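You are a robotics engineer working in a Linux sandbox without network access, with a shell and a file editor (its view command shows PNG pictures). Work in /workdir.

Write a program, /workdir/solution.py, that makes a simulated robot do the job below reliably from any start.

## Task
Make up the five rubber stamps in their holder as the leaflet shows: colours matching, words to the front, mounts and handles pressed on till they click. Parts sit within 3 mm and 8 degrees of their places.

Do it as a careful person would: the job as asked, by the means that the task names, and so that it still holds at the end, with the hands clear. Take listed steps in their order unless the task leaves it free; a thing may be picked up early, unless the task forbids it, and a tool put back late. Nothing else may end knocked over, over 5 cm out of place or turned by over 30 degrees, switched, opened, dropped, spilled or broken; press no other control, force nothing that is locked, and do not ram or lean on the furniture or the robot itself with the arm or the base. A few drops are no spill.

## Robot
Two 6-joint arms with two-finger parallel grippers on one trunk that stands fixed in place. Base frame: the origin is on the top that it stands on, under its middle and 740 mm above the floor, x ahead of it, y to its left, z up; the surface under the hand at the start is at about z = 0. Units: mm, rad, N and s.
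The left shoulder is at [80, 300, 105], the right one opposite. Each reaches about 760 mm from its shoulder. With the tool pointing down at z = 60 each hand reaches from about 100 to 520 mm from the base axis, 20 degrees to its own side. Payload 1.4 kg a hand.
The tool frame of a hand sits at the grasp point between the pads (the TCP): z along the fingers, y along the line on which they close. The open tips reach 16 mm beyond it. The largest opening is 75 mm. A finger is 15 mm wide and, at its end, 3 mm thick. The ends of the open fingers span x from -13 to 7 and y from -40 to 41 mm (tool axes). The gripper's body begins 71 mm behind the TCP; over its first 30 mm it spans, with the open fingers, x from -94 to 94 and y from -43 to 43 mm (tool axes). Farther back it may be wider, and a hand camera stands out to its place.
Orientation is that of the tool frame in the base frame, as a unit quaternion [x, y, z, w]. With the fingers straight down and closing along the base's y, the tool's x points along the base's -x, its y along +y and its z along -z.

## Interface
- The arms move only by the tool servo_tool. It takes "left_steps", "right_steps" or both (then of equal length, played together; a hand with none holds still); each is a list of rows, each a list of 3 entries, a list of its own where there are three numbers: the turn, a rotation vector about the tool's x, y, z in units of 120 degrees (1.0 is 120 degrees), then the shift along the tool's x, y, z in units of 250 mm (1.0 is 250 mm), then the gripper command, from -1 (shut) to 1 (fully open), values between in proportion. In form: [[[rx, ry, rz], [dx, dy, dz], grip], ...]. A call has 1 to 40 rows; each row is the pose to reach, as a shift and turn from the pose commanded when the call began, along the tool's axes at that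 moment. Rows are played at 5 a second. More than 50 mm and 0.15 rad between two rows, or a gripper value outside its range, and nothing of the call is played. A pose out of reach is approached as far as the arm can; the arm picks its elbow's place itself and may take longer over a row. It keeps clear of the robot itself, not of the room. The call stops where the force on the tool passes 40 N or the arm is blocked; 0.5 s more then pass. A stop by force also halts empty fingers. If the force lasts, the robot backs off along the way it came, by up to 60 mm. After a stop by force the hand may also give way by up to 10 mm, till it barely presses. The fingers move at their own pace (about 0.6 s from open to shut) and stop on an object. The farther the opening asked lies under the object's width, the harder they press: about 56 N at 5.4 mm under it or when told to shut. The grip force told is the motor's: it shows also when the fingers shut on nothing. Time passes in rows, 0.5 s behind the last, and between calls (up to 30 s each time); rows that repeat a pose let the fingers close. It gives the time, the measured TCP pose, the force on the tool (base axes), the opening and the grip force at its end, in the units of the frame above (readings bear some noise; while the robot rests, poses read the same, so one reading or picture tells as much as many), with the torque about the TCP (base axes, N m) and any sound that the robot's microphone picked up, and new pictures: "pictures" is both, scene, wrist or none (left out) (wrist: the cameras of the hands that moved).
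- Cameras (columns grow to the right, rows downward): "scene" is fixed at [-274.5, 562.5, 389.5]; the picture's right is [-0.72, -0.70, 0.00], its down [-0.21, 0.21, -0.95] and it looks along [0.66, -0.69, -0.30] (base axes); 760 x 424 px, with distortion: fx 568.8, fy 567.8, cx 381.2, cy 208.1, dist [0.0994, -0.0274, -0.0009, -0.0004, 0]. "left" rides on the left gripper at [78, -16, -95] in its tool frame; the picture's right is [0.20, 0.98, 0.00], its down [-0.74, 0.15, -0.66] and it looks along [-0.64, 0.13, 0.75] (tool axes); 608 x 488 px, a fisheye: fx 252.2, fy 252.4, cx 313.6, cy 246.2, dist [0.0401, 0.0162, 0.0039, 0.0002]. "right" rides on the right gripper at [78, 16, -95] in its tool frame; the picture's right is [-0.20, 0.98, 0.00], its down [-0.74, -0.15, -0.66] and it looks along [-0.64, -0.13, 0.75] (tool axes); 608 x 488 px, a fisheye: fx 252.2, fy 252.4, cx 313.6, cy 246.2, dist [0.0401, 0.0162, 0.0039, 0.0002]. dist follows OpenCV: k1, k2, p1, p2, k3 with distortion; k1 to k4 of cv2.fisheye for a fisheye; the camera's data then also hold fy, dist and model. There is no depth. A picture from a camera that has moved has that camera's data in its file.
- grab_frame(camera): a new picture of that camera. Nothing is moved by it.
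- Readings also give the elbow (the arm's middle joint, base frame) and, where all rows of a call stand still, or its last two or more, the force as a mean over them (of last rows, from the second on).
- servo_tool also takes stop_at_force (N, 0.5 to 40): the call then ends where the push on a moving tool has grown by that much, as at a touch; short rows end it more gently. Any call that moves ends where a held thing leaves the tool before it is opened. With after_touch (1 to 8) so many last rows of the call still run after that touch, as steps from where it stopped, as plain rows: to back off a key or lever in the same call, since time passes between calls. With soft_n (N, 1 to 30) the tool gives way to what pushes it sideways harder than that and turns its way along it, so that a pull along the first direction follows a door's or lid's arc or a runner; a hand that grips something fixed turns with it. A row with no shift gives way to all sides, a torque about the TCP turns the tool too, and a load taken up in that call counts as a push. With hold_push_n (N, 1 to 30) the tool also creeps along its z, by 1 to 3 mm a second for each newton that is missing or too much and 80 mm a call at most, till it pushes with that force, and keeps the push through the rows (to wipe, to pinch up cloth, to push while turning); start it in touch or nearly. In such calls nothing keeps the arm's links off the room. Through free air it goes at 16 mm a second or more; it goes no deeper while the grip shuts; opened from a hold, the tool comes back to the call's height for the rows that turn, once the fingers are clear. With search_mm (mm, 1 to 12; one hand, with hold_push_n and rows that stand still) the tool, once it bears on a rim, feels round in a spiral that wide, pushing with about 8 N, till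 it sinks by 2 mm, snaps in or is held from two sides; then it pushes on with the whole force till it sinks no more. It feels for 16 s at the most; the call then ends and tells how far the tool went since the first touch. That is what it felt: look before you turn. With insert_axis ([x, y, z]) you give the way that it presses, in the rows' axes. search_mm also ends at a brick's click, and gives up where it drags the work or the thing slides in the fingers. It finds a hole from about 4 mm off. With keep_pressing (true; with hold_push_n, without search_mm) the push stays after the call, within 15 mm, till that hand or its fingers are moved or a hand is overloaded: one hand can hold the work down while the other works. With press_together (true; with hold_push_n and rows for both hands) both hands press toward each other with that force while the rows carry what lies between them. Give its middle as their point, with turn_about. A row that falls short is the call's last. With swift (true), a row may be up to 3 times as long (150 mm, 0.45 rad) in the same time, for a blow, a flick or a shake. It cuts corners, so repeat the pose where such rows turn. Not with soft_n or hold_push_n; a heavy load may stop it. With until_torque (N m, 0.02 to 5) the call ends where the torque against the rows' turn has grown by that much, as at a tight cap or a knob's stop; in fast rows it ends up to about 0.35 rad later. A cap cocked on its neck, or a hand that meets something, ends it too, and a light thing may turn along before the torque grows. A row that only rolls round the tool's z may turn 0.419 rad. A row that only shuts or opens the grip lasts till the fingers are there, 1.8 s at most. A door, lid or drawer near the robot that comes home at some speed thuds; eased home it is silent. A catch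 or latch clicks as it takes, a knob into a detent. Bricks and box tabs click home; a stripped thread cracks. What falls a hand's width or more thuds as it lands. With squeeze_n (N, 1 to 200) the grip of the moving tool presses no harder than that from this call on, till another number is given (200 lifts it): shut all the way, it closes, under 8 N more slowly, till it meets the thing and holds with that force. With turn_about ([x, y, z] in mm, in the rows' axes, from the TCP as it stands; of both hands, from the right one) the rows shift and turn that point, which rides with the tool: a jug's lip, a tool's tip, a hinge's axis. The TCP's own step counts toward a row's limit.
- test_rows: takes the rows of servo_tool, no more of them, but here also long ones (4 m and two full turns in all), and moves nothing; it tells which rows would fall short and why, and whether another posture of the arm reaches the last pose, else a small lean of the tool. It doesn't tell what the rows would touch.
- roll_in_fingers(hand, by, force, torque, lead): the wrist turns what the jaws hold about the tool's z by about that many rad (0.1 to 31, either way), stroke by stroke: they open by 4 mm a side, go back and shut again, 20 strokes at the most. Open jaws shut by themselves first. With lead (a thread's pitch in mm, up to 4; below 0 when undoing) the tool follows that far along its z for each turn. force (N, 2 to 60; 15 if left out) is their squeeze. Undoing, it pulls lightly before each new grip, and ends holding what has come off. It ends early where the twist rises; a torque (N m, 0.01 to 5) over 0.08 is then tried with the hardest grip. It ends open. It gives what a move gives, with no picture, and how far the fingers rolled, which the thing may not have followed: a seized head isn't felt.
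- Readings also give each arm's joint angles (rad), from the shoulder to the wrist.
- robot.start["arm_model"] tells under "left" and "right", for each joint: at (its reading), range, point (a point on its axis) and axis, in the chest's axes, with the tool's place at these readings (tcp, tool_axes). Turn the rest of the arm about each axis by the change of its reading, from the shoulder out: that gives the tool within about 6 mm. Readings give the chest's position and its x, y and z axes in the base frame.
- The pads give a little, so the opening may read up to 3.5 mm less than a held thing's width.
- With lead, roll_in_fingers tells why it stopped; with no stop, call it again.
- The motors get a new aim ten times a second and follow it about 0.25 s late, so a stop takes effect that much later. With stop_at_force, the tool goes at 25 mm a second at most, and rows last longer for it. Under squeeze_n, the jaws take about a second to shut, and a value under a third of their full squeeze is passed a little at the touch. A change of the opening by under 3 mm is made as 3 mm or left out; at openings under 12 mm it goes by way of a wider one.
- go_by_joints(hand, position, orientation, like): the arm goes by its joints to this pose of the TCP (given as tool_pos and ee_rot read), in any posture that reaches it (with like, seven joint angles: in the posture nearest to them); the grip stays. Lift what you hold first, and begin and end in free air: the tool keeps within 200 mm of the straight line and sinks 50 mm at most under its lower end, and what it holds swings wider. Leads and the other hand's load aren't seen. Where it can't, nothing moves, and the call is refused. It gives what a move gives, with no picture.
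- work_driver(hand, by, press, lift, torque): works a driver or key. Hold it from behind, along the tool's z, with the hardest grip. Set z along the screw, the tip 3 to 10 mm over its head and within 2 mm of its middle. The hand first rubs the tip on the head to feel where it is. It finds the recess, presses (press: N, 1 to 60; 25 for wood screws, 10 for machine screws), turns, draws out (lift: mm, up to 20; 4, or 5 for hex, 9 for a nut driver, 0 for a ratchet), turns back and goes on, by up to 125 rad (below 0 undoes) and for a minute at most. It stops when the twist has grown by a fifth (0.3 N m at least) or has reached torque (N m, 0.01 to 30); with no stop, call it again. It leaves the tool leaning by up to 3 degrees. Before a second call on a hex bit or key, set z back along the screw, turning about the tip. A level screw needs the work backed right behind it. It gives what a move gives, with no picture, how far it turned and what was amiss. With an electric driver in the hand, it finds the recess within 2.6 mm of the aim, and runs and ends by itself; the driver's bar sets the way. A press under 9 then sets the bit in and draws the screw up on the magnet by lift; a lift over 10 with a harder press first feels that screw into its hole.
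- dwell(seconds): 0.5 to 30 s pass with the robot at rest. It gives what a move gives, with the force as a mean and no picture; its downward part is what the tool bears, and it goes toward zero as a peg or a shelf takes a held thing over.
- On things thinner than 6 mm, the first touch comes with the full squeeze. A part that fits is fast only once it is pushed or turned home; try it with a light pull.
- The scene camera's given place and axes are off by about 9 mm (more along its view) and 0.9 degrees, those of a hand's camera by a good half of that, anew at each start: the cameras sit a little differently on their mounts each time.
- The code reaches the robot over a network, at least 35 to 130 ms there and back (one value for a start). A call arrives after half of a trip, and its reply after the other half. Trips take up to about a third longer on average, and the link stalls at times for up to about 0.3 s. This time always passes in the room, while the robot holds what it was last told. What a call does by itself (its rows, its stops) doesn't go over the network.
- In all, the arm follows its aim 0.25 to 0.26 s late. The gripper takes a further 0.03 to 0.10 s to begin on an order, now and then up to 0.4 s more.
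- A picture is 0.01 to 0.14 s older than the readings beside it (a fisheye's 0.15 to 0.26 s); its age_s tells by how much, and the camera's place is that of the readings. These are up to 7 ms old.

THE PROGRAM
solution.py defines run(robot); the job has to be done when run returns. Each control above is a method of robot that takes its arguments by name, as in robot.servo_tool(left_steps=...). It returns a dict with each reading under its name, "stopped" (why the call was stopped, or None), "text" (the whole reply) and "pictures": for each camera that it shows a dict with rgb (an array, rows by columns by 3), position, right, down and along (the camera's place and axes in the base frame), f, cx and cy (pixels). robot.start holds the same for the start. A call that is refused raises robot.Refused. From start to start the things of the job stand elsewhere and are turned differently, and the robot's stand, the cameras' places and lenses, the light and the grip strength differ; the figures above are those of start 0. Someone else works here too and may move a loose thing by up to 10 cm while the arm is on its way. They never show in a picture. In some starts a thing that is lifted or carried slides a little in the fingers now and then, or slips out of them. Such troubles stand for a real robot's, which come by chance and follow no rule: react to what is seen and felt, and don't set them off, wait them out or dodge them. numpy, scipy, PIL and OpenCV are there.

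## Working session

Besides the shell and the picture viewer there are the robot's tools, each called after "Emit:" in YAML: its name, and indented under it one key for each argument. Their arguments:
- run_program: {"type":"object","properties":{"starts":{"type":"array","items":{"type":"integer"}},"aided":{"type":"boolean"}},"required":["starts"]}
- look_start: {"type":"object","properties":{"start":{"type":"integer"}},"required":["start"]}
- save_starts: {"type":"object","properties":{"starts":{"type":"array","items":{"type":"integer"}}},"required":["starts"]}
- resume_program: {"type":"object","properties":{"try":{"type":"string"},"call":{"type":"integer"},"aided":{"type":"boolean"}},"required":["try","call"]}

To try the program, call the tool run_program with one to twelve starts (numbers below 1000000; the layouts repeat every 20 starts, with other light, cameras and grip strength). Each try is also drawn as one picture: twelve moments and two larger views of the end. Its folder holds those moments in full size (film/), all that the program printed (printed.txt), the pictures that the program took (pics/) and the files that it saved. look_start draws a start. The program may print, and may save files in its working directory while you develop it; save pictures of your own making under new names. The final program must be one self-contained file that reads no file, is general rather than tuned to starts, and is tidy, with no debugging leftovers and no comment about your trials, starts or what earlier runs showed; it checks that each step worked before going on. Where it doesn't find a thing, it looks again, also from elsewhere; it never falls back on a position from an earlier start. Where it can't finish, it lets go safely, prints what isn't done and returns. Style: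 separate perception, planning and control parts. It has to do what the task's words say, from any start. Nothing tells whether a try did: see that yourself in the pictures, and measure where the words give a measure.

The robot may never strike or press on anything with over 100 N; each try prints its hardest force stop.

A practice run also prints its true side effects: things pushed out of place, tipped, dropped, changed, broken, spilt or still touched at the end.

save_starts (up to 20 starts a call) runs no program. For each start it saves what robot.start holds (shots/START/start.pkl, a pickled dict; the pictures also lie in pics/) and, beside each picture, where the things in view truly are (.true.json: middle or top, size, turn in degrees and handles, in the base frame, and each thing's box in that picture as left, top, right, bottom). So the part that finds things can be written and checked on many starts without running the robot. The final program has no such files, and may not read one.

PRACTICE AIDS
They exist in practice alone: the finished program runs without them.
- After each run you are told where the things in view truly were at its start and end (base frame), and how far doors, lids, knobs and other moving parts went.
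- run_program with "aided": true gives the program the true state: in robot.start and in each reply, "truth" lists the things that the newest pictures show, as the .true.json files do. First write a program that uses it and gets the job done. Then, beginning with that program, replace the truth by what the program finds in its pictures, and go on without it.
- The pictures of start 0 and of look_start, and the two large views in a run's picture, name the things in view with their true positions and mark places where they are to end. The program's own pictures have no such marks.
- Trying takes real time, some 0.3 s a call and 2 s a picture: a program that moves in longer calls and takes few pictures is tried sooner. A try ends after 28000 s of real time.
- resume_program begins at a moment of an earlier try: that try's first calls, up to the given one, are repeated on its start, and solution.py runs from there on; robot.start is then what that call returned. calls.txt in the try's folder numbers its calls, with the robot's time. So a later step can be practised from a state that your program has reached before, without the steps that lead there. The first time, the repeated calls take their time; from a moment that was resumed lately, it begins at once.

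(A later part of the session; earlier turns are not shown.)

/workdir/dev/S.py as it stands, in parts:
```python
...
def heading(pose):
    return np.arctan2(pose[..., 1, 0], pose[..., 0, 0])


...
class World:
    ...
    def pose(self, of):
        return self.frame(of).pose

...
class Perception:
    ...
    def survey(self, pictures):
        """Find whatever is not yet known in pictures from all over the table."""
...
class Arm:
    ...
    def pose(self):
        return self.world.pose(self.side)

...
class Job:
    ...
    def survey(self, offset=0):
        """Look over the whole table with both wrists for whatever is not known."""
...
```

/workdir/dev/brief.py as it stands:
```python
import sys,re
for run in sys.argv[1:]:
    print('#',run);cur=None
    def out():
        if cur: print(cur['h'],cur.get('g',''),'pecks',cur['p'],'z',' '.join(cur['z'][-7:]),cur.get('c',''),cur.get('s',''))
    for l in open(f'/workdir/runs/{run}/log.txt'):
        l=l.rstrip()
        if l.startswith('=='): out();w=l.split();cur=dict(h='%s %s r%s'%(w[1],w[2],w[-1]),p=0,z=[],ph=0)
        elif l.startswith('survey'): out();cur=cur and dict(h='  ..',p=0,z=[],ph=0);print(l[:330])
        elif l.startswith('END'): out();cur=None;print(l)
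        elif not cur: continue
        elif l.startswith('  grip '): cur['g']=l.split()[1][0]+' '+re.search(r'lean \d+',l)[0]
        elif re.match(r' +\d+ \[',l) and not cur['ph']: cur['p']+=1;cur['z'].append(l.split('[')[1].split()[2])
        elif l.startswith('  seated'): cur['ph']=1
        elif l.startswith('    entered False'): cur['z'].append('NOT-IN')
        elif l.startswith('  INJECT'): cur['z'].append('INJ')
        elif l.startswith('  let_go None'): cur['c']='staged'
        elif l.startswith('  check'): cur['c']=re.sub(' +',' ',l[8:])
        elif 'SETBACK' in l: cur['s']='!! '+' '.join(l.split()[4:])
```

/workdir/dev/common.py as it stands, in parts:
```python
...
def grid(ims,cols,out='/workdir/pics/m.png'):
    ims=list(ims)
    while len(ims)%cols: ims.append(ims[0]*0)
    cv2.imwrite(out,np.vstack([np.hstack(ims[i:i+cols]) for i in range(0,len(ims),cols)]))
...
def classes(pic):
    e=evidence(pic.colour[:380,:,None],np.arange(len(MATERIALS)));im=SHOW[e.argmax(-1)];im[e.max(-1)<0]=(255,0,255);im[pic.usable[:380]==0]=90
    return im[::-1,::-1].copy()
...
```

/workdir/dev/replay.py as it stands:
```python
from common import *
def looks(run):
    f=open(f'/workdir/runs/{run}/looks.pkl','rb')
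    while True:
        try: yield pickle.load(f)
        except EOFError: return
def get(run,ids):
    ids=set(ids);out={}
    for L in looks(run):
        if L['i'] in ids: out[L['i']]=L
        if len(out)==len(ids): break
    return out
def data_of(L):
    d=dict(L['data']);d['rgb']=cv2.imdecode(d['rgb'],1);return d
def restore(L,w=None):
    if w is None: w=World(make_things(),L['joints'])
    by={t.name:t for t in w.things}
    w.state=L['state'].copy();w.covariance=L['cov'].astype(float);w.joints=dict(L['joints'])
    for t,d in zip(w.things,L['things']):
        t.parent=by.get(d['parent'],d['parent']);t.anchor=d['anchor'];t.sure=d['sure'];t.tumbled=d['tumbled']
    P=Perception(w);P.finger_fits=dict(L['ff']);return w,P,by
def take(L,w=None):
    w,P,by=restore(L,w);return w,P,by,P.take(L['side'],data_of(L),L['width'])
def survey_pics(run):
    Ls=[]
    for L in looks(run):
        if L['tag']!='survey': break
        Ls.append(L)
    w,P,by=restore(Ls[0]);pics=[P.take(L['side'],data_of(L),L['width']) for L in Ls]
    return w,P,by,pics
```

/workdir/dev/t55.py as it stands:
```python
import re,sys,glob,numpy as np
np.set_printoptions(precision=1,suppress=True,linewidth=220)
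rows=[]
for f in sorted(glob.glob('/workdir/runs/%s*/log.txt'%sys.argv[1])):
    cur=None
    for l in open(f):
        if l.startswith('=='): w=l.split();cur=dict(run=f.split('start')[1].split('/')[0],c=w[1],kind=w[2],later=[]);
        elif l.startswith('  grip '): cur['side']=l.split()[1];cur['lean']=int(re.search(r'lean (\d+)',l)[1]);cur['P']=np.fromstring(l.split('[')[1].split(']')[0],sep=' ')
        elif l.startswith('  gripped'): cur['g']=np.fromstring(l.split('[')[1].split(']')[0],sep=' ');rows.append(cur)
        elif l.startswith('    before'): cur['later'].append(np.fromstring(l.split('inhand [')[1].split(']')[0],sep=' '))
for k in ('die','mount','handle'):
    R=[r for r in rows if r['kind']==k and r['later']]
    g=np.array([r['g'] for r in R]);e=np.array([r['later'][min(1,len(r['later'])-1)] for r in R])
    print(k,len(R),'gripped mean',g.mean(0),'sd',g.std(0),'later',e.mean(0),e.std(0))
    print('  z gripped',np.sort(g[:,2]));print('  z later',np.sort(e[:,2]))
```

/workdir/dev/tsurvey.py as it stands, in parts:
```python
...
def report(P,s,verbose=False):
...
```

```bash
cd /workdir; python dev/brief.py 024_start42 024_start44 024_start49 024_start53 024_start54 024_start57 | awk '/^#|!!|NOT-IN|survey/ || ($0 ~ /pecks ([4-9]|[1-9][0-9]) /)' | cut -c1-230; python dev/t55.py 024 | grep -v "z later" | cut -c1-400; grep -h "  down" runs/024_start42/log.txt | head -12
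```

```text
# 024_start42
survey leaflet 2.48 [540.  73.] -45 [('left', [0.2, 0.5, 0.5, 2.4, 3.6, -1.2]), ('right', [0.0, 0.3, -0.0, 1.6, -1.5, -0.9])] {'left': 8, 'right': 7}
red mount r563 r lean 22 pecks 5 z 5.5 5.7 5.8 1.3 1.2 True [ 0.1 0.1 0.1 -0. -0.1 0.1] 
# 024_start44
survey leaflet 2.90 [ 633. -234.] -90 [('left', [-0.8, 0.1, 0.1, 4.6, 0.4, 5.0]), ('right', [-0.6, 0.1, 0.0, -0.1, -3.8, -0.3])] {'left': 8, 'right': 7}
blue mount r500 r lean 14 pecks 4 z 6. 6.1 1.7 1.7 True [ 0. 0.3 0.1 -0.1 -0.2 -0.4] 
green mount r572 r lean 0 pecks 8 z 4.7 4.9 4.9 4.9 4.9 0.8 0.7 True [-0.1 0. -0. -0.1 -0.3 0.1] 
# 024_start49
survey leaflet 3.04 [ 573. -214.] -87; red die [130, 130, 126, 128] d7 a0; green die [167, 164, 166, 165] d8 a-0; yellow die [63, 48, 64, 65] d8 a0 [('left', [-0.6, 0.3, 0.3, 1.1, -0.2, 2.3]), ('right', [0.3, 0.3, 0.1, -2.0, -0.5,
white handle r808 r lean 7 pecks 4 z 9.2 9.1 5.4 0.9 True [-0.2 0.1 0. 0.3 0. 30. ] 
# 024_start53
survey leaflet 2.44 [471.  72.] -45 [('left', [0.1, 0.4, 0.3, -2.2, 3.1, 4.0]), ('right', [0.4, 0.1, -0.0, -0.6, 1.6, 1.1])] {'left': 8, 'right': 7}
yellow die r437 l lean 30 pecks 9 z 3.2 4.7 4. 4.7 3.6 3.7 2. True [ 0.1 0.5 0.1 -0.1 -0. 0.2] 
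white die r501 r lean 10 pecks 4 z 3.3 2.9 2.7 1.3 True [-0.5 -0.4 -0. 0.1 -0.1 -0.1] 
# 024_start54
survey holder [-165, -148, 354, 354, -55, 359, 2] d13 a-1; rack [204, 203, 10, 60, 59, -40, 200] d14 a-0; leaflet 3.07 [ 622. -212.] -90; red die [139, 166, 146, 145] d6 a0; green die [59, 61, 30, 64] d9 a6; white die [146, 129, 1
red handle r760 l lean 44 pecks 6 z 7.6 7.5 7.9 7.8 6. 0.3 True [ 0.3 -0.1 0. 0.3 0.1 90. ] 
# 024_start57
survey leaflet 2.81 [ 636. -231.] -90; white die [142, 144, 133, 143] d6 a1; white mount [86, 86, 86, -86] d5 a4 [('left', [-0.4, 0.0, -0.0, 2.5, 2.2, 4.1]), ('right', [0.2, 0.3, 0.1, 2.3, 0.3, -0.3])] {'left': 8, 'right': 7}
green mount r651 r lean 0 pecks 4 z 4.6 4.6 0.7 0.6 True [-0.2 0.1 -0.1 -0.1 -0.2 -0.1] 
die 49 gripped mean [-0.   0.   0.2 -0.  -0.   0. ] sd [0.5 0.5 0.8 0.2 0.1 0. ] later [-0.  -0.1  0.6  0.  -0.  -0. ] [0.6 0.5 0.7 0.3 0.2 0.2]
  z gripped [-2.9 -1.6 -0.8 -0.7 -0.6 -0.5 -0.5 -0.4 -0.3 -0.2 -0.2 -0.2 -0.2 -0.2 -0.1  0.   0.   0.   0.   0.   0.  -0.   0.1  0.3  0.4  0.4  0.4  0.4  0.4  0.4  0.5  0.6  0.6  0.6  0.7  0.8  0.8  0.8  0.8  0.8  0.9  0.9  1.
  1.2  1.2  1.3  1.6  1.6  2. ]
  1.3  1.3  1.4  1.8  2.   2.4]
mount 39 gripped mean [0.  0.  0.3 0.  0.  0. ] sd [0.7 0.4 0.6 0.2 0.2 0. ] later [-0.2 -0.2  0.1  0.2  0.1 -0. ] [0.7 0.5 1.  0.2 0.4 0.3]
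  z gripped [-2.1 -0.6 -0.3 -0.2 -0.2 -0.1 -0.1  0.   0.   0.   0.1  0.1  0.1  0.1  0.1  0.1  0.3  0.3  0.3  0.3  0.4  0.4  0.4  0.4  0.4  0.4  0.4  0.5  0.6  0.6  0.7  0.7  0.8  0.9  1.   1.1  1.1  1.4  2.1]
handle 38 gripped mean [ 0.  -0.   0.5 -0.  -0.   0. ] sd [0.6 0.6 0.5 0.2 0.2 0. ] later [ 0.1 -0.   0.7 -0.   0.   0. ] [0.7 0.9 0.7 0.8 0.5 0.1]
  z gripped [-0.4 -0.4 -0.4 -0.3 -0.3 -0.1  0.   0.   0.1  0.1  0.1  0.1  0.2  0.3  0.3  0.4  0.4  0.4  0.5  0.6  0.7  0.7  0.7  0.8  0.8  0.9  0.9  0.9  0.9  1.   1.   1.1  1.2  1.2  1.2  1.3  1.5  1.5]
  down 2.6>2.6 2.1>2.1 0.4>-0.3
  down 4.1>4.1 2.8>2.7 0.4>0.4
  down 4.0>4.0 0.5>0.5
  down 2.7>2.7 0.5>0.5
  down 2.3>2.3 1.8>1.8 0.0>0.0
  down 1.9>1.8 1.4>1.4 0.8>0.8 0.7>0.7
  down 4.6>4.7 0.8>0.8 0.7>0.6
  down 5.2>5.2 0.2>0.2
  down 2.5>2.5 0.4>0.3
  down 4.9>4.9 -0.0>-0.0
  down 5.3>5.3 -1.3>-1.3 5.5>5.5 1.4>1.0 0.1>0.1
  down 4.0>4.0 1.4>1.4 0.9>0.9 -1.0>-1.0 5.4>5.3 2.1>2.0 0.2>0.2
```

```bash
cd /workdir; grep -n -A22 "== blue mount" runs/024_start46/log.txt | head -34 | cut -c1-200; grep -n -A14 "== red handle" runs/024_start51/log.txt | head -40 | cut -c1-200; cat dev/t56.py dev/zoom.py | head -40; cd dev; python - <<'E'
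from common import *
ims=[cv2.resize(cv2.imread('/workdir/runs/024_start46/v%03d.jpg'%i),None,fx=.5,fy=.5,interpolation=cv2.INTER_AREA) for i in (6,7,8,9)]
grid(ims,2)
E
```

```text
92:== blue mount call 251 t 0 real 469
93-  look 43 r view<locate H:18/28 mb:54/77 mr:25/28 my:42/54 mw:39/51
94-  located blue mount [ 217.1 -513.     9.5] tilt 0 head -50 False [65, 86, 70, 65]
95-  look 44 r pick H:61/74 mb:45/70 R:26/27 dw:18/26 mr:31/39 mw:49/62
96-  grip right [ 217. -513.   21.] lean 0 w 56.0 hold [-0.  -0.  21.4] room 0.54
97-  down 3.9>3.9 2.6>2.6 1.3>1.3 -1.0>-1.0 5.0>5.3 1.4>1.4 -0.2>-0.2
98-  look 45 r grip mb:56/83 H:56/68 mr:26/34 mw:49/62
99-  !! SETBACK blue mount the fingers did not close on it as they should
100:== blue mount call 283 t 475 real 489
101-  look 46 r view<locate H:21/34 mb:55/77 mr:18/19 my:42/54 mw:33/42
102-  located blue mount [ 217.3 -512.9    9.5] tilt 0 head -50 False [65, 86, 70, 65]
103-  look 47 r pick H:60/72 mb:49/70 R:25/27 dw:20/26 mr:22/27 mw:49/62
104-  grip right [ 217. -513.   21.] lean 0 w 56.0 hold [ 0.  -0.  21.4] room 0.54
105-  down 3.5>3.5 1.6>1.6 -0.9>-1.0 5.0>5.0 1.9>1.7 1.7>1.7 -0.1>-0.1
106-  look 48 r grip mb:57/83 H:55/68 mr:27/33 mw:48/62
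107-  !! SETBACK blue mount the fingers did not close on it as they should
108:== blue mount call 317 t 528 real 509
109-  look 49 r view<locate H:22/35 mb:53/77 dw:7/15 mr:10/17 my:39/54 mw:37/42
110-  located blue mount [ 217.4 -513.     9.5] tilt 0 head -50 False [65, 86, 70, 65]
111-  look 50 r pick H:61/74 mb:51/70 R:26/27 dw:18/24 mr:23/27 mw:49/62
112-  grip right [ 217. -514.   21.] lean 0 w 56.0 hold [ 0.  -0.  21.4] room 0.54
113-  down 2.4>2.4 0.0>-0.1
114-  look 51 r grip mb:61/83 H:56/68 mr:25/32 mw:50/62
115-  !! SETBACK blue mount the fingers did not close on it as they should
116:== blue mount call 338 t 561 real 522
117-  look 52 r view<locate H:23/35 mb:53/77 dw:7/15 my:41/54 mw:37/43
118-  located blue mount [ 217.6 -513.2    9.4] tilt 0 head -50 False [65, 86, 70, 65]
119-  look 53 r pick H:63/76 mb:51/70 R:25/26 dw:19/24 mr:23/26 mw:48/62
120-  grip right [ 217. -513.   21.] lean 0 w 56.0 hold [ 0.  -0.  21.4] room 0.54
121-  down 2.6>2.6 1.3>1.3 -0.1>-0.1
122-  look 54 r grip mb:60/83 H:55/69 dw:12/13 mr:28/34 mw:46/62
123-  !! SETBACK blue mount the fingers did not close on it as they should
124-== red mount call 361 t 597 real 535
125-  look 55 r view<locate mr:70/78 mb:22/48 my:64/70 mw:47/66
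248:== red handle call 558 t 0 real 760
249-  look 90 r view<locate hr:13/56
250-  look 91 l view<locate hr:22/54
251-  located red handle [-368.6  -98.6   12. ] tilt 81 head -135 False [-29]
252-  look 92 r pick hr:12/54
253-  look 93 l view<locate hr:27/53
254-  located red handle [-428.6 -145.3   12. ] tilt 81 head 28 False [-6, -5, -6, -14, -30]
255-  look 94 l pick hr:18/39
256-  !! SETBACK red handle no hand can take it
257:== red handle call 590 t 0 real 811
258-  look 95 l view<locate hr:18/45
259-  located red handle [-465.8 -176.8   12. ] tilt 81 head -134 False [-6, -5, -6, -14, -30]
260-  !! SETBACK red handle no hand can take it
261:== red handle call 594 t 0 real 814
262-  look 96 r view<locate hr:37/53
263-  located red handle [-468.2 -247.9   12. ] tilt 81 head 23 False [-6, -5, -6, -14, -30]
264-  !! SETBACK red handle no hand can take it
265:== red handle call 602 t 0 real 823
266-  !! SETBACK red handle there is no place to look from
267-== green handle call 602 t 0 real 823
268-  look 97 r pick H:75/94 hg:41/58 R:25/33 L:10/27 dg:12/18 mr:86/86 mg:86/94 my:51/66
269-  grip right [ 351. -260.   59.] lean 7 w 26.6 hold [ 0.8  0.  53. ] room 0.46
270-  down 3.1>3.1 1.1>1.1 -0.4>-0.4
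271-  look 98 r grip hg:44/58 H:50/71 R:25/30 L:3/23 dg:11/20 dy:21/21 mr:59/60 mg:85/92 my:74/92
272-  gripped 25.1 inhand [ 0.1 -0.1  0.7 -0.1 -0.   0. ]
273-  look 99 r check_hold<check_hold hg:29/34 H:115/145 R:79/82 L:3/21 dw:18/18 mb:40/42 mr:64/78 mg:45/49 my:44/47 mw:56/62 hb:50/56 hy:47/52 hw:22/22
274-    before [ 0.2  1.3 47.9  0.2  0.3 -0.3] after [-0.   2.3 47.9  0.8  0.  -0.5] inhand [ 0.1  0.   1.2  0.4 -0.1  0.1] w 25.1
275-  look 100 r check_hold<check_hold hg:31/34 H:115/146 R:68/69 L:4/18 db:7/19 dr:14/22 dw:17/17 mb:38/48 mr:65/80 mg:30/42 my:45/56 mw:63/70 hb:48/54 hy:35/39
276-    before [ 0.9 -1.1 11.3 -0.3 -0.1  0.2] after [ 0.9 -1.1 11.2 -0.4 -0.1  0.3] inhand [ 0.1 -0.   1.3  0.3 -0.   0.1] w 25.1
277-      631 [ 1.  -0.1  5.1  0.1 -0.4 -0.4] F [-0.2 -0.2  0.2] 
278-      632 [ 0.4  0.4  1.3  0.2 -0.3 -0.5] F [0.5 0.7 2.9] 
279-  look 101 r has_entered H:91/141 R:69/71 L:3/17 db:8/19 dr:14/22 dw:16/17 mb:42/50 mr:82/90 mg:32/47 my:59/65 mw:70/78 hb:48/54 hy:34/39 hg:30/34
--
330:== red handle call 718 t 0 real 916
331-  !! SETBACK red handle there is no place to look from
332:== red handle call 718 t 0 real 916
333-  !! SETBACK red handle there is no place to look from
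334:== red handle call 718 t 0 real 916
335-  !! SETBACK red handle there is no place to look from
336:== red handle call 718 t 0 real 916
from zoom import *
ims=[]
for a in sys.argv[1:]:
    run,ids=a.split(':');ids=list(map(int,ids.split(',')));Ls=get(run,ids)
    for i in ids:
        L=Ls[i];w,P,by,pic=take(L);t=by[L['part']];c=Planner(w).seat_of(t)[0];P.follow_all(pic,[by['holder']])
        im=zoom(pic,w,[x for x in (t,c) if x.known and os.environ.get('DOTS')],w.middle(c if os.environ.get('SEAT','1')=='1' else t),(130,110),4);cv2.putText(im,'%s %d'%(run[4:],i),(5,15),0,.5,(0,0,0));ims.append(im)
grid(ims,3)
from replay import *
def zoom(pic,w,things,center,size=(150,110),k=5,fits=(),gamma=.7):
    """crop round a world point, with the model edges of things drawn as the world has them"""
    cam=inv(w.camera_frame(pic.side).pose);c=pic.project(transform(cam,center));x0,y0=int(c[0]-size[0]/2),int(c[1]-size[1]/2);x0=max(x0,0);y0=max(y0,0)
    im=pic.rgb[y0:y0+size[1],x0:x0+size[0],::-1];im=np.clip((np.maximum(im,0)/np.percentile(im,98))**gamma*255,0,255).astype(np.uint8)
    im=cv2.resize(im,(size[0]*k,size[1]*k),interpolation=cv2.INTER_CUBIC);P=Perception(w)
    for t in things:
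        e,px,*_=visible_edges(pic,t.shape,cam@w.pose(t),P.blockers(pic,t))
        for p in px: cv2.circle(im,tuple(np.int32(((p-(x0,y0)+.5)*k-.5)*16)),24,(255,0,255),-1,16,4)
    return im[::-1,::-1].copy()
def after(run,i):
    """picture i with the world as it was at the next look (same joints)"""
    Ls=get(run,(i,i+1));w,P,by,pic=take(Ls[i]);return Ls[i],w,P,by,pic
if __name__=='__main__':
    run=sys.argv[1];ims=[]
    for i,L in get(run,map(int,sys.argv[2:])).items():
        w,P,by,pic=take(L);t=by[L['part']];w.unsettle(t,CREEP);w.unsettle(by['holder'],NUDGE);P.follow_all(pic,[by['holder'],t])
        im=zoom(pic,w,[x for x in w.things if x.known],w.middle(t));cv2.putText(im,str(i),(5,15),0,.5,(0,0,0));ims.append(im)
    grid(ims,2)
```

View /workdir/pics/m.png

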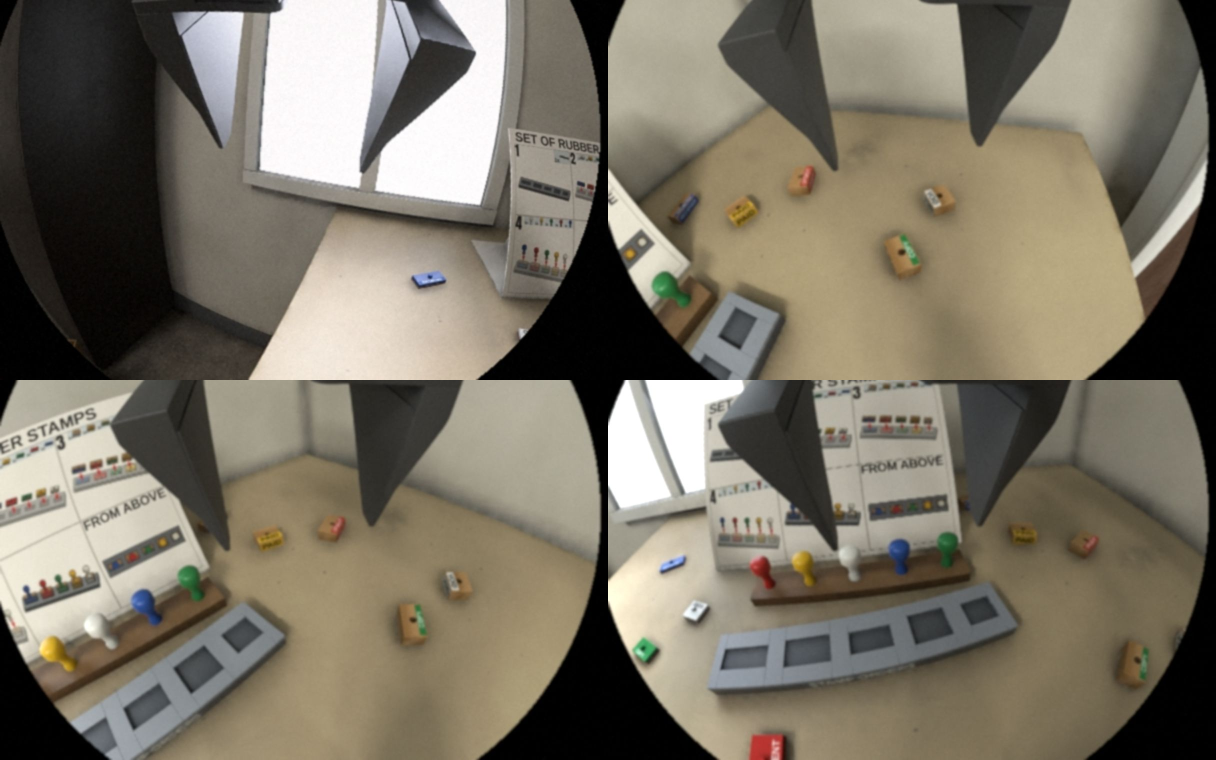

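```bash
cd /workdir/dev; head -1 ../runs/024_start51/log.txt | cut -c1-600; cat t53.py tsurvey.py | head -50; sed -n 14,142p ../src/e_vision.py; python - <<'E'
from common import *
ims=[cv2.resize(cv2.imread('/workdir/runs/024_start51/v%03d.jpg'%i),None,fx=.5,fy=.5,interpolation=cv2.INTER_AREA) for i in (9,10,11,90)]
grid(ims,2)
E
```

```text
survey leaflet 3.14 [ 586. -182.] -90; blue die [150, 156, 147, 155] d5 a0; green die [62, 65, 60, 69] d2 a180; yellow die [43, 49, 55, 46] d11 a179; green mount [64, 65, 67, 62] d6 a-3; red handle [22, -48, -34, -50] d638 a0 [('left', [-0.8, 0.4, 0.3, 0.8, -2.5, -1.2]), ('right', [0.7, 0.2, 0.2, 0.3, 1.2, 2.5])] {'left': 8, 'right': 7}
from replay import *
from tsurvey import report
for run in sys.argv[1:]:
    t0=time.time();w,P,by,pics=survey_pics(run);P.survey(pics);print(run,'%.0fs'%(time.time()-t0),report(P,int(run.split('start')[1])),flush=True)
from common import *
def report(P,s,verbose=False):
    w=P.world;tr=truth(s);out=[]
    for t in w.things:
        if t.kind=='leaflet': out.append('leaflet %.2f %s %.0f'%(P.leaflet_score,transform(w.pose(t),[0,96.5,0])[:2].round(),heading(w.pose(t))/DEG) if t.known else 'NO LEAFLET');continue
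        if not t.known: out.append(t.name+' MISSING %s'%getattr(t,'outcomes',''));continue
        M=w.pose(t)
        if t.name in tr: d=norm(M[:2,3]-tr[t.name][:2,3]);a=wrap(heading(M)-heading(tr[t.name]))/DEG
        elif t.kind=='handle' and tr.get('lying',[0])[0]==t.colour: d=norm(transform(M,[0,0,29])[:2]-tr['lying'][1][:2]);a=0
        else: continue
        if t.kind=='handle':a=0
        if t.kind=='rack':a=wrap(2*a*DEG)/2/DEG
        if d>5 or abs(a)>5 or verbose: out.append('%s %s d%.0f a%.0f'%(t.name,getattr(t,'outcomes',''),d,a))
    return '; '.join(out)
if __name__=='__main__':
  for s in map(int,sys.argv[1:]):
    t0=time.time();L=pickle.load(open(f'/workdir/runs/009_start{s}/log.pkl','rb'));P=Perception(new_world(s))
    pics=[P.take(h,p,r[h+'_gripper_width']) for h,r,p in L];P.survey(pics)
    print(s,'%.0fs'%(time.time()-t0),P.finger_fits,report(P,s,len(sys.argv)<3))
class Picture:
    """A fisheye picture from a wrist camera."""

    def __init__(self, data):
        self.focal, self.centre = np.array([data['f'], data['fy']]), np.array([data['cx'], data['cy']])
        self.distortion = np.r_[np.array(data['dist'])[::-1], 1]
        axes = np.array([data['right'], data['down'], data['along']]).T
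        self.read_pose = make_pose(Rotation.from_matrix(axes).as_matrix(), data['position'])
        self.rgb = cv2.GaussianBlur(data['rgb'].astype(np.float32), (0, 0), 0.6)
        rows, columns = np.indices(self.rgb.shape[:2])
        self.coarse_rays = self.ray(np.dstack([columns, rows])[4::8, 4::8])
        self.lens = (np.hypot(columns - self.centre[0], rows - self.centre[1]) < 293) & (rows > 2) & (rows < 370)
        self.usable = self.lens.astype(np.float32)
        self.fits = {}

    def project(self, points):
        x, y, z = np.moveaxis(points, -1, 0)
        radius = np.sqrt(x * x + y * y) + 1e-9
        angle = np.arctan2(radius, z)
        scale = angle * np.polyval(self.distortion, angle * angle) / radius
        return np.stack([x * scale * self.focal[0] + self.centre[0], y * scale * self.focal[1] + self.centre[1]], -1)

    def ray(self, pixels):
        plane = (pixels - self.centre) / self.focal
        angles = np.linspace(0, 1.6, 400)
        angle = np.interp(norm(plane, axis=-1), angles * np.polyval(self.distortion, angles ** 2), angles)
        return np.concatenate([unit(plane) * np.sin(angle)[..., None], np.cos(angle)[..., None]], -1)

    def mask_fingers(self, mount, opening):
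        """Mark what the fingers cover as not usable."""
        covered = np.zeros(self.lens.shape, np.uint8)
        root = [(7.25, 0, -46), (-53.5, 20, -46)]
        pieces = (np.r_[FINGER_OUTLINE[:5], [(-22, 7.5, -12)]],
                  np.r_[FINGER_OUTLINE[[0, 4, 5]], root, [(7.25, 0, -12)]],
                  np.r_[FINGER_OUTLINE[[0, 5]], root, [(7.25, 27, -60), (7.25, 22, -75), (-70, 0, -75), (7.25, 0, -75)]])
        for sign in (-1, 1):
            for piece in pieces:
                corners = transform(inv(mount), (piece + Y * opening / 2) * (1, sign, 1))
                share = np.linspace(0, 1, 6)[:, None, None, None]
                pixels = self.project(corners[:, None] * share + corners * (1 - share)).reshape(-1, 2)
                cv2.fillConvexPoly(covered, cv2.convexHull(np.round(pixels).astype(np.int32)), 1)
        covered = cv2.dilate(covered, np.ones((5, 5), np.uint8))
        self.usable = (self.lens & (covered == 0)).astype(np.float32)

    def relate_to_table(self, camera, boxes):
        """Express every pixel's colour against that of the bare table round it, whatever the light."""
        size = self.rgb.shape[1::-1]
        colour = np.log(self.rgb + 6) @ COLOUR_AXES
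        coarse = cv2.resize(colour, None, fx=1 / 8, fy=1 / 8, interpolation=cv2.INTER_AREA)
        eye, rays = camera[:3, 3], self.coarse_rays @ camera[:3, :3].T
        spots = eye + rays * (eye[2] / np.maximum(-rays[..., 2:], 1e-3))
        bare = cv2.erode(self.usable, np.ones((9, 9)))[4::8, 4::8] > 0
        bare &= (norm(spots - WORK_CENTRE, axis=-1) < 800) & ~boxes.hide(eye, spots.reshape(-1, 3)).reshape(bare.shape)
        likely = bare * np.exp(-(norm(spots - WORK_CENTRE, axis=-1) / 500) ** 4) / (1 + np.exp((coarse[..., 1] + 0.1) / 0.04))
        table = np.array([np.quantile(channel.ravel(), 0.5, weights=likely.ravel() + 1e-9, method='inverted_cdf')
                          for channel in np.moveaxis(coarse, -1, 0)])
        for tolerance, width in (((0.06, 0.12, 0.8), 5.0), ((0.04, 0.07, 0.35), 2.5)):
            weight = (bare * np.exp(-0.5 * (((coarse - table) / tolerance) ** 2).sum(-1)))[..., None]
            total = cv2.GaussianBlur(np.dstack([(coarse - table) * weight, weight]), (0, 0), width)
            table = table + total[..., :3] / (total[..., 3:] + 0.02)
        self.colour = (colour - cv2.resize(table, size, interpolation=cv2.INTER_LINEAR)).astype(np.float32)
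        self.unclaimed = self.usable.copy()

    def claim(self, shape, pose):
        """Keep the pixels that a known thing accounts for out of the search for others."""
        pixels = self.project(transform(pose, shape.patches.point))
        inside = np.zeros(self.lens.shape, np.uint8)
        for part in np.array_split(pixels[np.argsort(shape.patches.point[:, 0])], 1 + int(np.ptp(shape.patches.point[:, 0]) / 90)):
            cv2.fillConvexPoly(inside, cv2.convexHull(np.round(part).astype(np.int32)), 1)
        rows, columns = np.nonzero(cv2.dilate(inside, np.ones((9, 9), np.uint8)))
        own = evidence(self.colour[rows, columns][:, None], np.unique(shape.patches.material)).max(1) > -0.6
        self.unclaimed[rows[own], columns[own]] = 0

    @lru_cache(maxsize=4)
    def softened(self, width):
        return np.log(cv2.GaussianBlur(self.rgb, (0, 0), width) + 10)


def sample(image, pixels, interpolation=cv2.INTER_LINEAR):
    """Values of an image at pixels of any array shape; zero outside."""
    count = pixels.size // 2
    sheet = np.zeros((count // 256 + 1, 256, 2), np.float32)
    sheet.reshape(-1, 2)[:count] = pixels.reshape(-1, 2)
    values = cv2.remap(image, sheet, None, interpolation).reshape((-1,) + image.shape[2:])
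    return values[:count].reshape(pixels.shape[:-1] + image.shape[2:])


@lru_cache(maxsize=1)
def evidence_table():
    grid = COLOUR_LOW + COLOUR_STEP * np.moveaxis(np.indices(COLOUR_CELLS, np.float32), 0, -1)
    suits = []
    for start, end, width, (darkest, brightest) in PALETTE.values():
        offset, line = grid[..., :2] - start, np.subtract(end, start)
        share = np.clip(offset @ line / (line @ line), 0, 1)
        misfit = (norm(offset - share[..., None] * line, axis=-1) / width) ** 2
        misfit += ((grid[..., 2] - np.clip(grid[..., 2], darkest, brightest)) / 0.2) ** 2
        suits.append((1 + misfit / 4) ** -3)
    suits = np.stack(suits, -1)
    return (2 * suits / np.maximum(suits.max(-1, keepdims=True), 0.1) - 1).astype(np.float32)


def evidence(colours, materials):
    """From 1, where no material suits a colour better than this one, down to -1."""
    cells = np.clip((colours - COLOUR_LOW) / COLOUR_STEP + 0.5, 0, COLOUR_CELLS - 1).astype(int)
    return evidence_table()[cells[..., 0], cells[..., 1], cells[..., 2], materials]


def colour_areas(picture, patches, poses, mask):
    """For each pose in the camera's frame: the area in sight, and how much more of it has the patches' colours than has not."""
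    points = transform(poses, patches.point)
    area = np.maximum(-(unit(points) * (patches.area @ np.swapaxes(poses[:, :3, :3], 1, 2))).sum(-1), 0)
    pixels = picture.project(points)
    agreement = evidence(sample(picture.colour, pixels), patches.material) * sample(mask, pixels)
    return area.sum(1), (area * agreement).sum(1)


def colour_score(picture, patches, poses, mask):
    """The same as a share, from -1 to 1."""
    area, agreeing = colour_areas(picture, patches, poses, mask)
    return agreeing / (area + 1e-9)


def likeness(colours, thing):
    """How much each colour is like the main ones of a thing, from 0 to 1."""
    materials, counts = np.unique(thing.shape.patches.material, return_counts=True)
    own = [MATERIALS.index(thing.colour)] if thing.kind in ('die', 'handle') else materials[counts > 0.1 * counts.sum()]
    return np.maximum(evidence(colours[..., None, :], own).max(-1), 0)
```

View /workdir/pics/m.png

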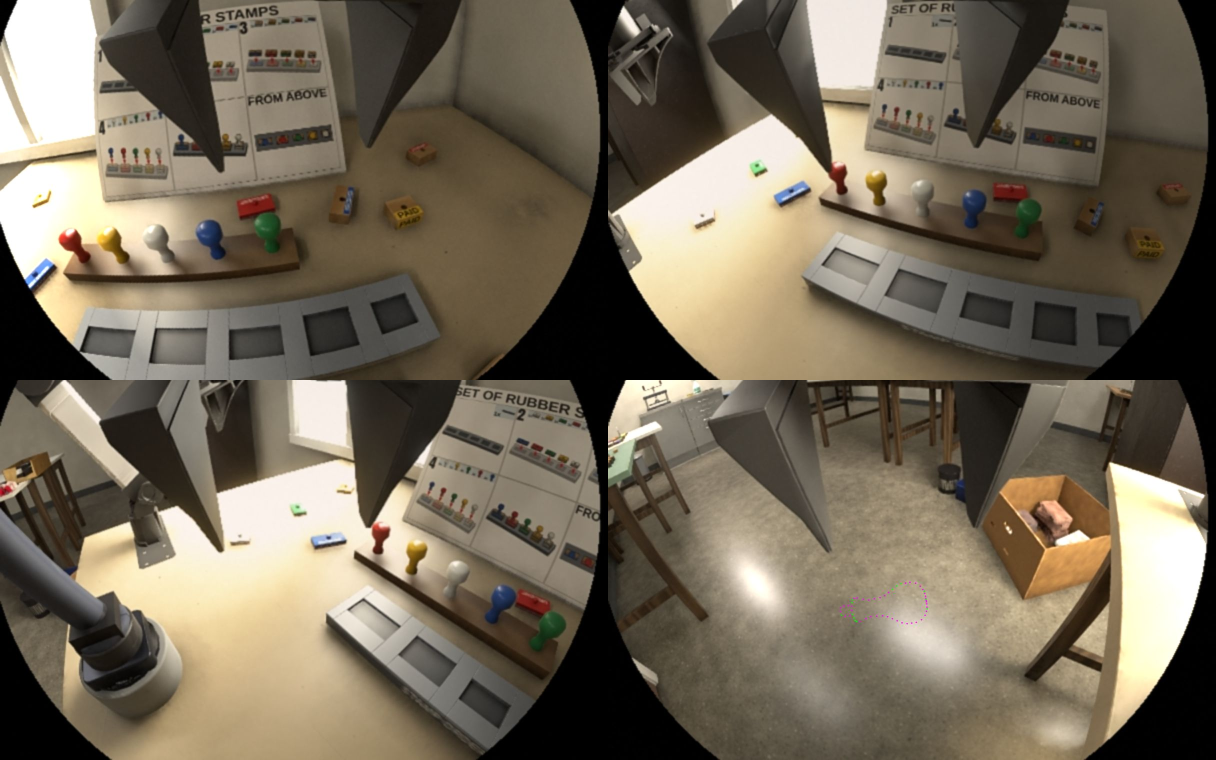

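```bash
cd /workdir/dev; export OMP_NUM_THREADS=1; cat > t65.py <<'E'
from replay import *
from tsurvey import report
w,P,by,pics=survey_pics(sys.argv[1]);P.survey(pics)
print(report(P,int(sys.argv[1].split('start')[1])))
print('rack',w.pose(by['rack'])[:3,3],heading(w.pose(by['rack']))/DEG,by['rack'].outcomes)
for c in COLOURS: t=by[c+' handle'];print(c,t.rack_scores,t.parent and t.parent.name)
ims=[classes(pics[i]) for i in (9,10)];grid(ims,2)
E
python t65.py 024_start51; sed -n 143,264p ../src/e_vision.py
```

```text
leaflet 3.14 [ 585. -183.] -90; blue die [163, 159, 155, 158] d5 a0; red die [91, 93, 89, -34] d6 a0; yellow die [43, 46, 43, 42] d12 a-3; green mount [64, 66, 65, 65] d8 a-3; red handle MISSING [-44, -42, -42, -11]
rack [ 351.62 -137.89   -0.01] 89.9933656996842 [112, 5, -2, -35, -62, 36]
blue [-0.46  0.86  0.    0.    0.  ] rack
red [-0.45 -0.28  0.    0.    0.31] None
green [ 0.87 -0.28  0.    0.    0.  ] rack
yellow [-0.45 -0.28  0.    0.64  0.  ] rack
white [-0.46 -0.24  0.5   0.    0.  ] rack
def visible_edges(picture, shape, pose, blockers):
    """The edges in sight, with their pixels, half spans, outward normals and plain widths."""
    edges = shape.outline(inv(pose)[:3, 3])
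    points = transform(pose, edges.point)
    pixels = picture.project(points)
    span = picture.project(transform(pose, edges.point + edges.along)) - pixels
    normal = unit(span[:, ::-1] * (1, -1))
    inward = picture.project(transform(pose, edges.point + edges.inward)) - pixels
    plain = (inward * normal).sum(1)
    normal *= -np.sign(plain)[:, None]
    around = pixels[:, None] + np.stack([span, -span, 2 * normal, -2 * normal], 1)
    keep = (np.abs(plain) > 1.0) & (norm(span, axis=1) > 0.4) & (sample(picture.usable, around) > 0.9).all(1)
    keep &= ~blockers.hide(np.zeros(3), points) & ~blockers.hide(np.zeros(3), transform(pose, edges.point + edges.inward))
    return select(edges, keep), pixels[keep], span[keep], normal[keep], np.abs(plain[keep])


def find_steps(picture, pixels, span, normal, plain, reach):
    """How far out along its normal each edge's colour ends, and with what contrast."""
    along = pixels[:, None] + span[:, None] * np.linspace(-0.8, 0.8, 5)[:, None]
    offsets = np.arange(-reach - 2, reach + 2.1, 0.5)
    profile = sample(picture.rgb, along[:, :, None] + normal[:, None, None] * offsets[:, None], cv2.INTER_CUBIC).mean(1)
    depth = np.minimum(plain[:, None], reach + 1.5) * (1.0, 0.8)
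    inner = sample(picture.rgb, along[:, :, None] - normal[:, None, None] * depth[:, None, :, None])
    inner = np.median(inner.reshape(len(pixels), -1, 3), axis=1)
    change = norm(profile - inner[:, None], axis=2) / (norm(profile, axis=2).mean(1, keepdims=True) + 15)
    slope = change[:, 2:] - change[:, :-2]
    first = np.clip(1 - change[:, :-6] / (change[:, 6:] + 1e-6), 0, 1)
    rank = np.sqrt(np.maximum(slope[:, 2:-2], 0)) * first * np.exp(-0.5 * (offsets[3:-3] / reach) ** 2)
    rank *= (slope[:, 2:-2] >= slope[:, 1:-3]) & (slope[:, 2:-2] >= slope[:, 3:-1])
    index, best = np.arange(len(pixels)), rank.argmax(1) + 2
    left, peak, right = (slope[index, best + k] for k in (-1, 0, 1))
    fraction = np.clip(0.5 * (left - right) / np.minimum(left - 2 * peak + right, -1e-6), -0.5, 0.5)
    return offsets[best + 1] + 0.5 * fraction, np.where(rank.max(1) > 0, peak, 0)


def whiten(system, weight, line, bias):
    """Scale equations to unit noise, where all those of one line also share an error of the size `bias`."""
    member = (line == np.unique(line)[:, None]) * weight
    total = member.sum(1, keepdims=True) + 1e-9
    shared = (1 - 1 / np.sqrt(1 + member @ bias[:, None] ** 2)) * (member @ system) / total
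    return (system - shared[np.unique(line, return_inverse=True)[1]]) * np.sqrt(weight)[:, None]


def fit_edges(picture, shape, pose, prior, blockers, reaches=(5, 3, 2, 2)):
    """Refine the pose of a shape in the camera's frame; `prior` is a pose with its covariance.

    Blur and glare make a thing look swollen or shrunk all round; that is fitted too, and then left aside.
    """
    nudges = from_twist(np.eye(6) * 1e-4)
    stiffness = inv(prior[1] + spread(0.01, 0.01))
    for reach in reaches:
        edges, pixels, span, normal, plain = visible_edges(picture, shape, pose, blockers)
        if len(pixels) < 6:
            return None
        offset, contrast = find_steps(picture, pixels, span, normal, plain, reach)
        jacobian = ((picture.project(transform(pose @ nudges, edges.point)) - pixels) * normal).sum(-1).T / 1e-4
        precision = (contrast > 0.012) / (0.4 ** 2 + (0.02 / (contrast + 1e-6)) ** 2)
        pull, residual = to_twist(inv(pose) @ prior[0]), offset
        for scale in (reach / 2, reach / 3, reach / 3, reach / 3):
            weight = precision / (1 + (residual / scale) ** 2) ** 2
            system = whiten(np.c_[np.ones(len(offset)), jacobian, offset], weight, edges.line, 0.25 + 0.6 / plain)
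            square = np.linalg.qr(np.r_[np.eye(1, 8) / SWELLING, system], mode='r')
            rows, values = square[1:7, 1:7], square[1:7, 7]
            step = np.linalg.solve(rows.T @ rows + stiffness, rows.T @ values + stiffness @ pull)
            residual = offset - jacobian @ step - (square[0, 7] - square[0, 1:7] @ step) / square[0, 0]
        pose = pose @ from_twist(step)
    matched = int(((np.abs(residual) < 1.0) & (contrast > 0.02)).sum())
    return Fit(pose, rows, values - rows @ step, matched, len(pixels),
               (edges, pixels, normal, offset, residual, contrast))


def search_pose(picture, shape, pose, covariance, blockers, mask, samples=250):
    """The likeliest pose within a spread, by colours and edges, through ever narrower sampling."""
    random = np.random.default_rng(0)
    centre, stiffness = pose, inv(covariance + spread(0.01, 0.01))
    for width in (3.0, 2.0, 2.0, 1.2):
        twists = random.multivariate_normal(np.zeros(6), covariance, samples, method='eigh')
        twists[0] = 0
        poses = pose @ from_twist(twists)
        away = to_twist(inv(centre) @ poses)
        score = -0.002 * ((away @ stiffness) * away).sum(1)
        patches = shape.surface(inv(pose)[:3, 3])
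        patches = select(patches, ~blockers.hide(np.zeros(3), transform(pose, patches.point)))
        if len(patches.point):
            score += colour_score(picture, select(patches, slice(None, None, 1 + len(patches.point) // 150)), poses, mask)
        edges, _, _, normal, _ = visible_edges(picture, shape, pose, blockers)
        if len(normal):
            pixels = picture.project(transform(poses, edges.point))
            outer, inner = (sample(picture.softened(width), pixels + normal * width * sign) for sign in (1.2, -1.2))
            contrast = norm(outer - inner, axis=-1)
            score += (contrast / (contrast + 0.15) * sample(picture.usable, pixels)).mean(1)
        best = twists[np.argsort(-score)[:max(12, samples // 25)]]
        pose = pose @ from_twist(best[:4].mean(0))
        covariance = np.cov(best.T) + 0.08 * covariance
    return pose


def word_side(picture, thing, pose):
    """Above zero if the lettering on a die's or mount's top lies at its front, below if at its back."""
    x, y = np.array(FOOTPRINT[thing.colour]) / 2
    grid = np.dstack(np.meshgrid(np.arange(3 - x, x - 3, 0.5), np.linspace(6.5, y - 3, 5), DIE_HEIGHT if thing.kind == 'die' else MOUNT_HEIGHT))
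    busy = []
    for sign in (-1, 1):
        pixels = picture.project(transform(pose, grid * (1, sign, 1)))
        shade, clear = sample(picture.colour, pixels)[..., 2], sample(picture.usable, pixels) > 0.9
        clear = clear[:, 4:] & clear[:, :-4] & (np.abs(grid[:, 2:-2, 0]) > 5)
        busy.append(np.quantile(np.abs(shade[:, 4:] - shade[:, :-4])[clear], 0.6) + 0.01 if clear.mean() > 0.2 else None)
    return 0.0 if None in busy else float(np.log(busy[0] / busy[1]))


def leaflet_score(picture, poses, per_bar):
    """How clearly the bars of the print stand out from the paper above and below them."""
    share = np.linspace(0, 1, per_bar + 2)[1:-1] if per_bar < 5 else np.linspace(0, 1, per_bar)
    points = np.array([[(x0 + (x1 - x0) * s, y0 + (y1 - y0) * s + side * (half + 9), 0) for side in (0, -1, 1)]
                       for x0, y0, x1, y1, half in LEAFLET_BARS for s in share])
    pixels = picture.project(transform(poses @ LEAFLET_SHEET, points.reshape(-1, 3)))
    shade = sample(picture.softened(2.0).mean(-1), pixels).reshape(len(poses), -1, 3)
    clear = sample(picture.usable, pixels).reshape(len(poses), -1, 3).min(-1)
    ridge = np.minimum(shade[..., 1], shade[..., 2]) - shade[..., 0] - 0.5 * np.abs(shade[..., 1] - shade[..., 2])
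    return (np.clip(ridge / 0.25, -0.5, 1) * clear).mean(1)
```

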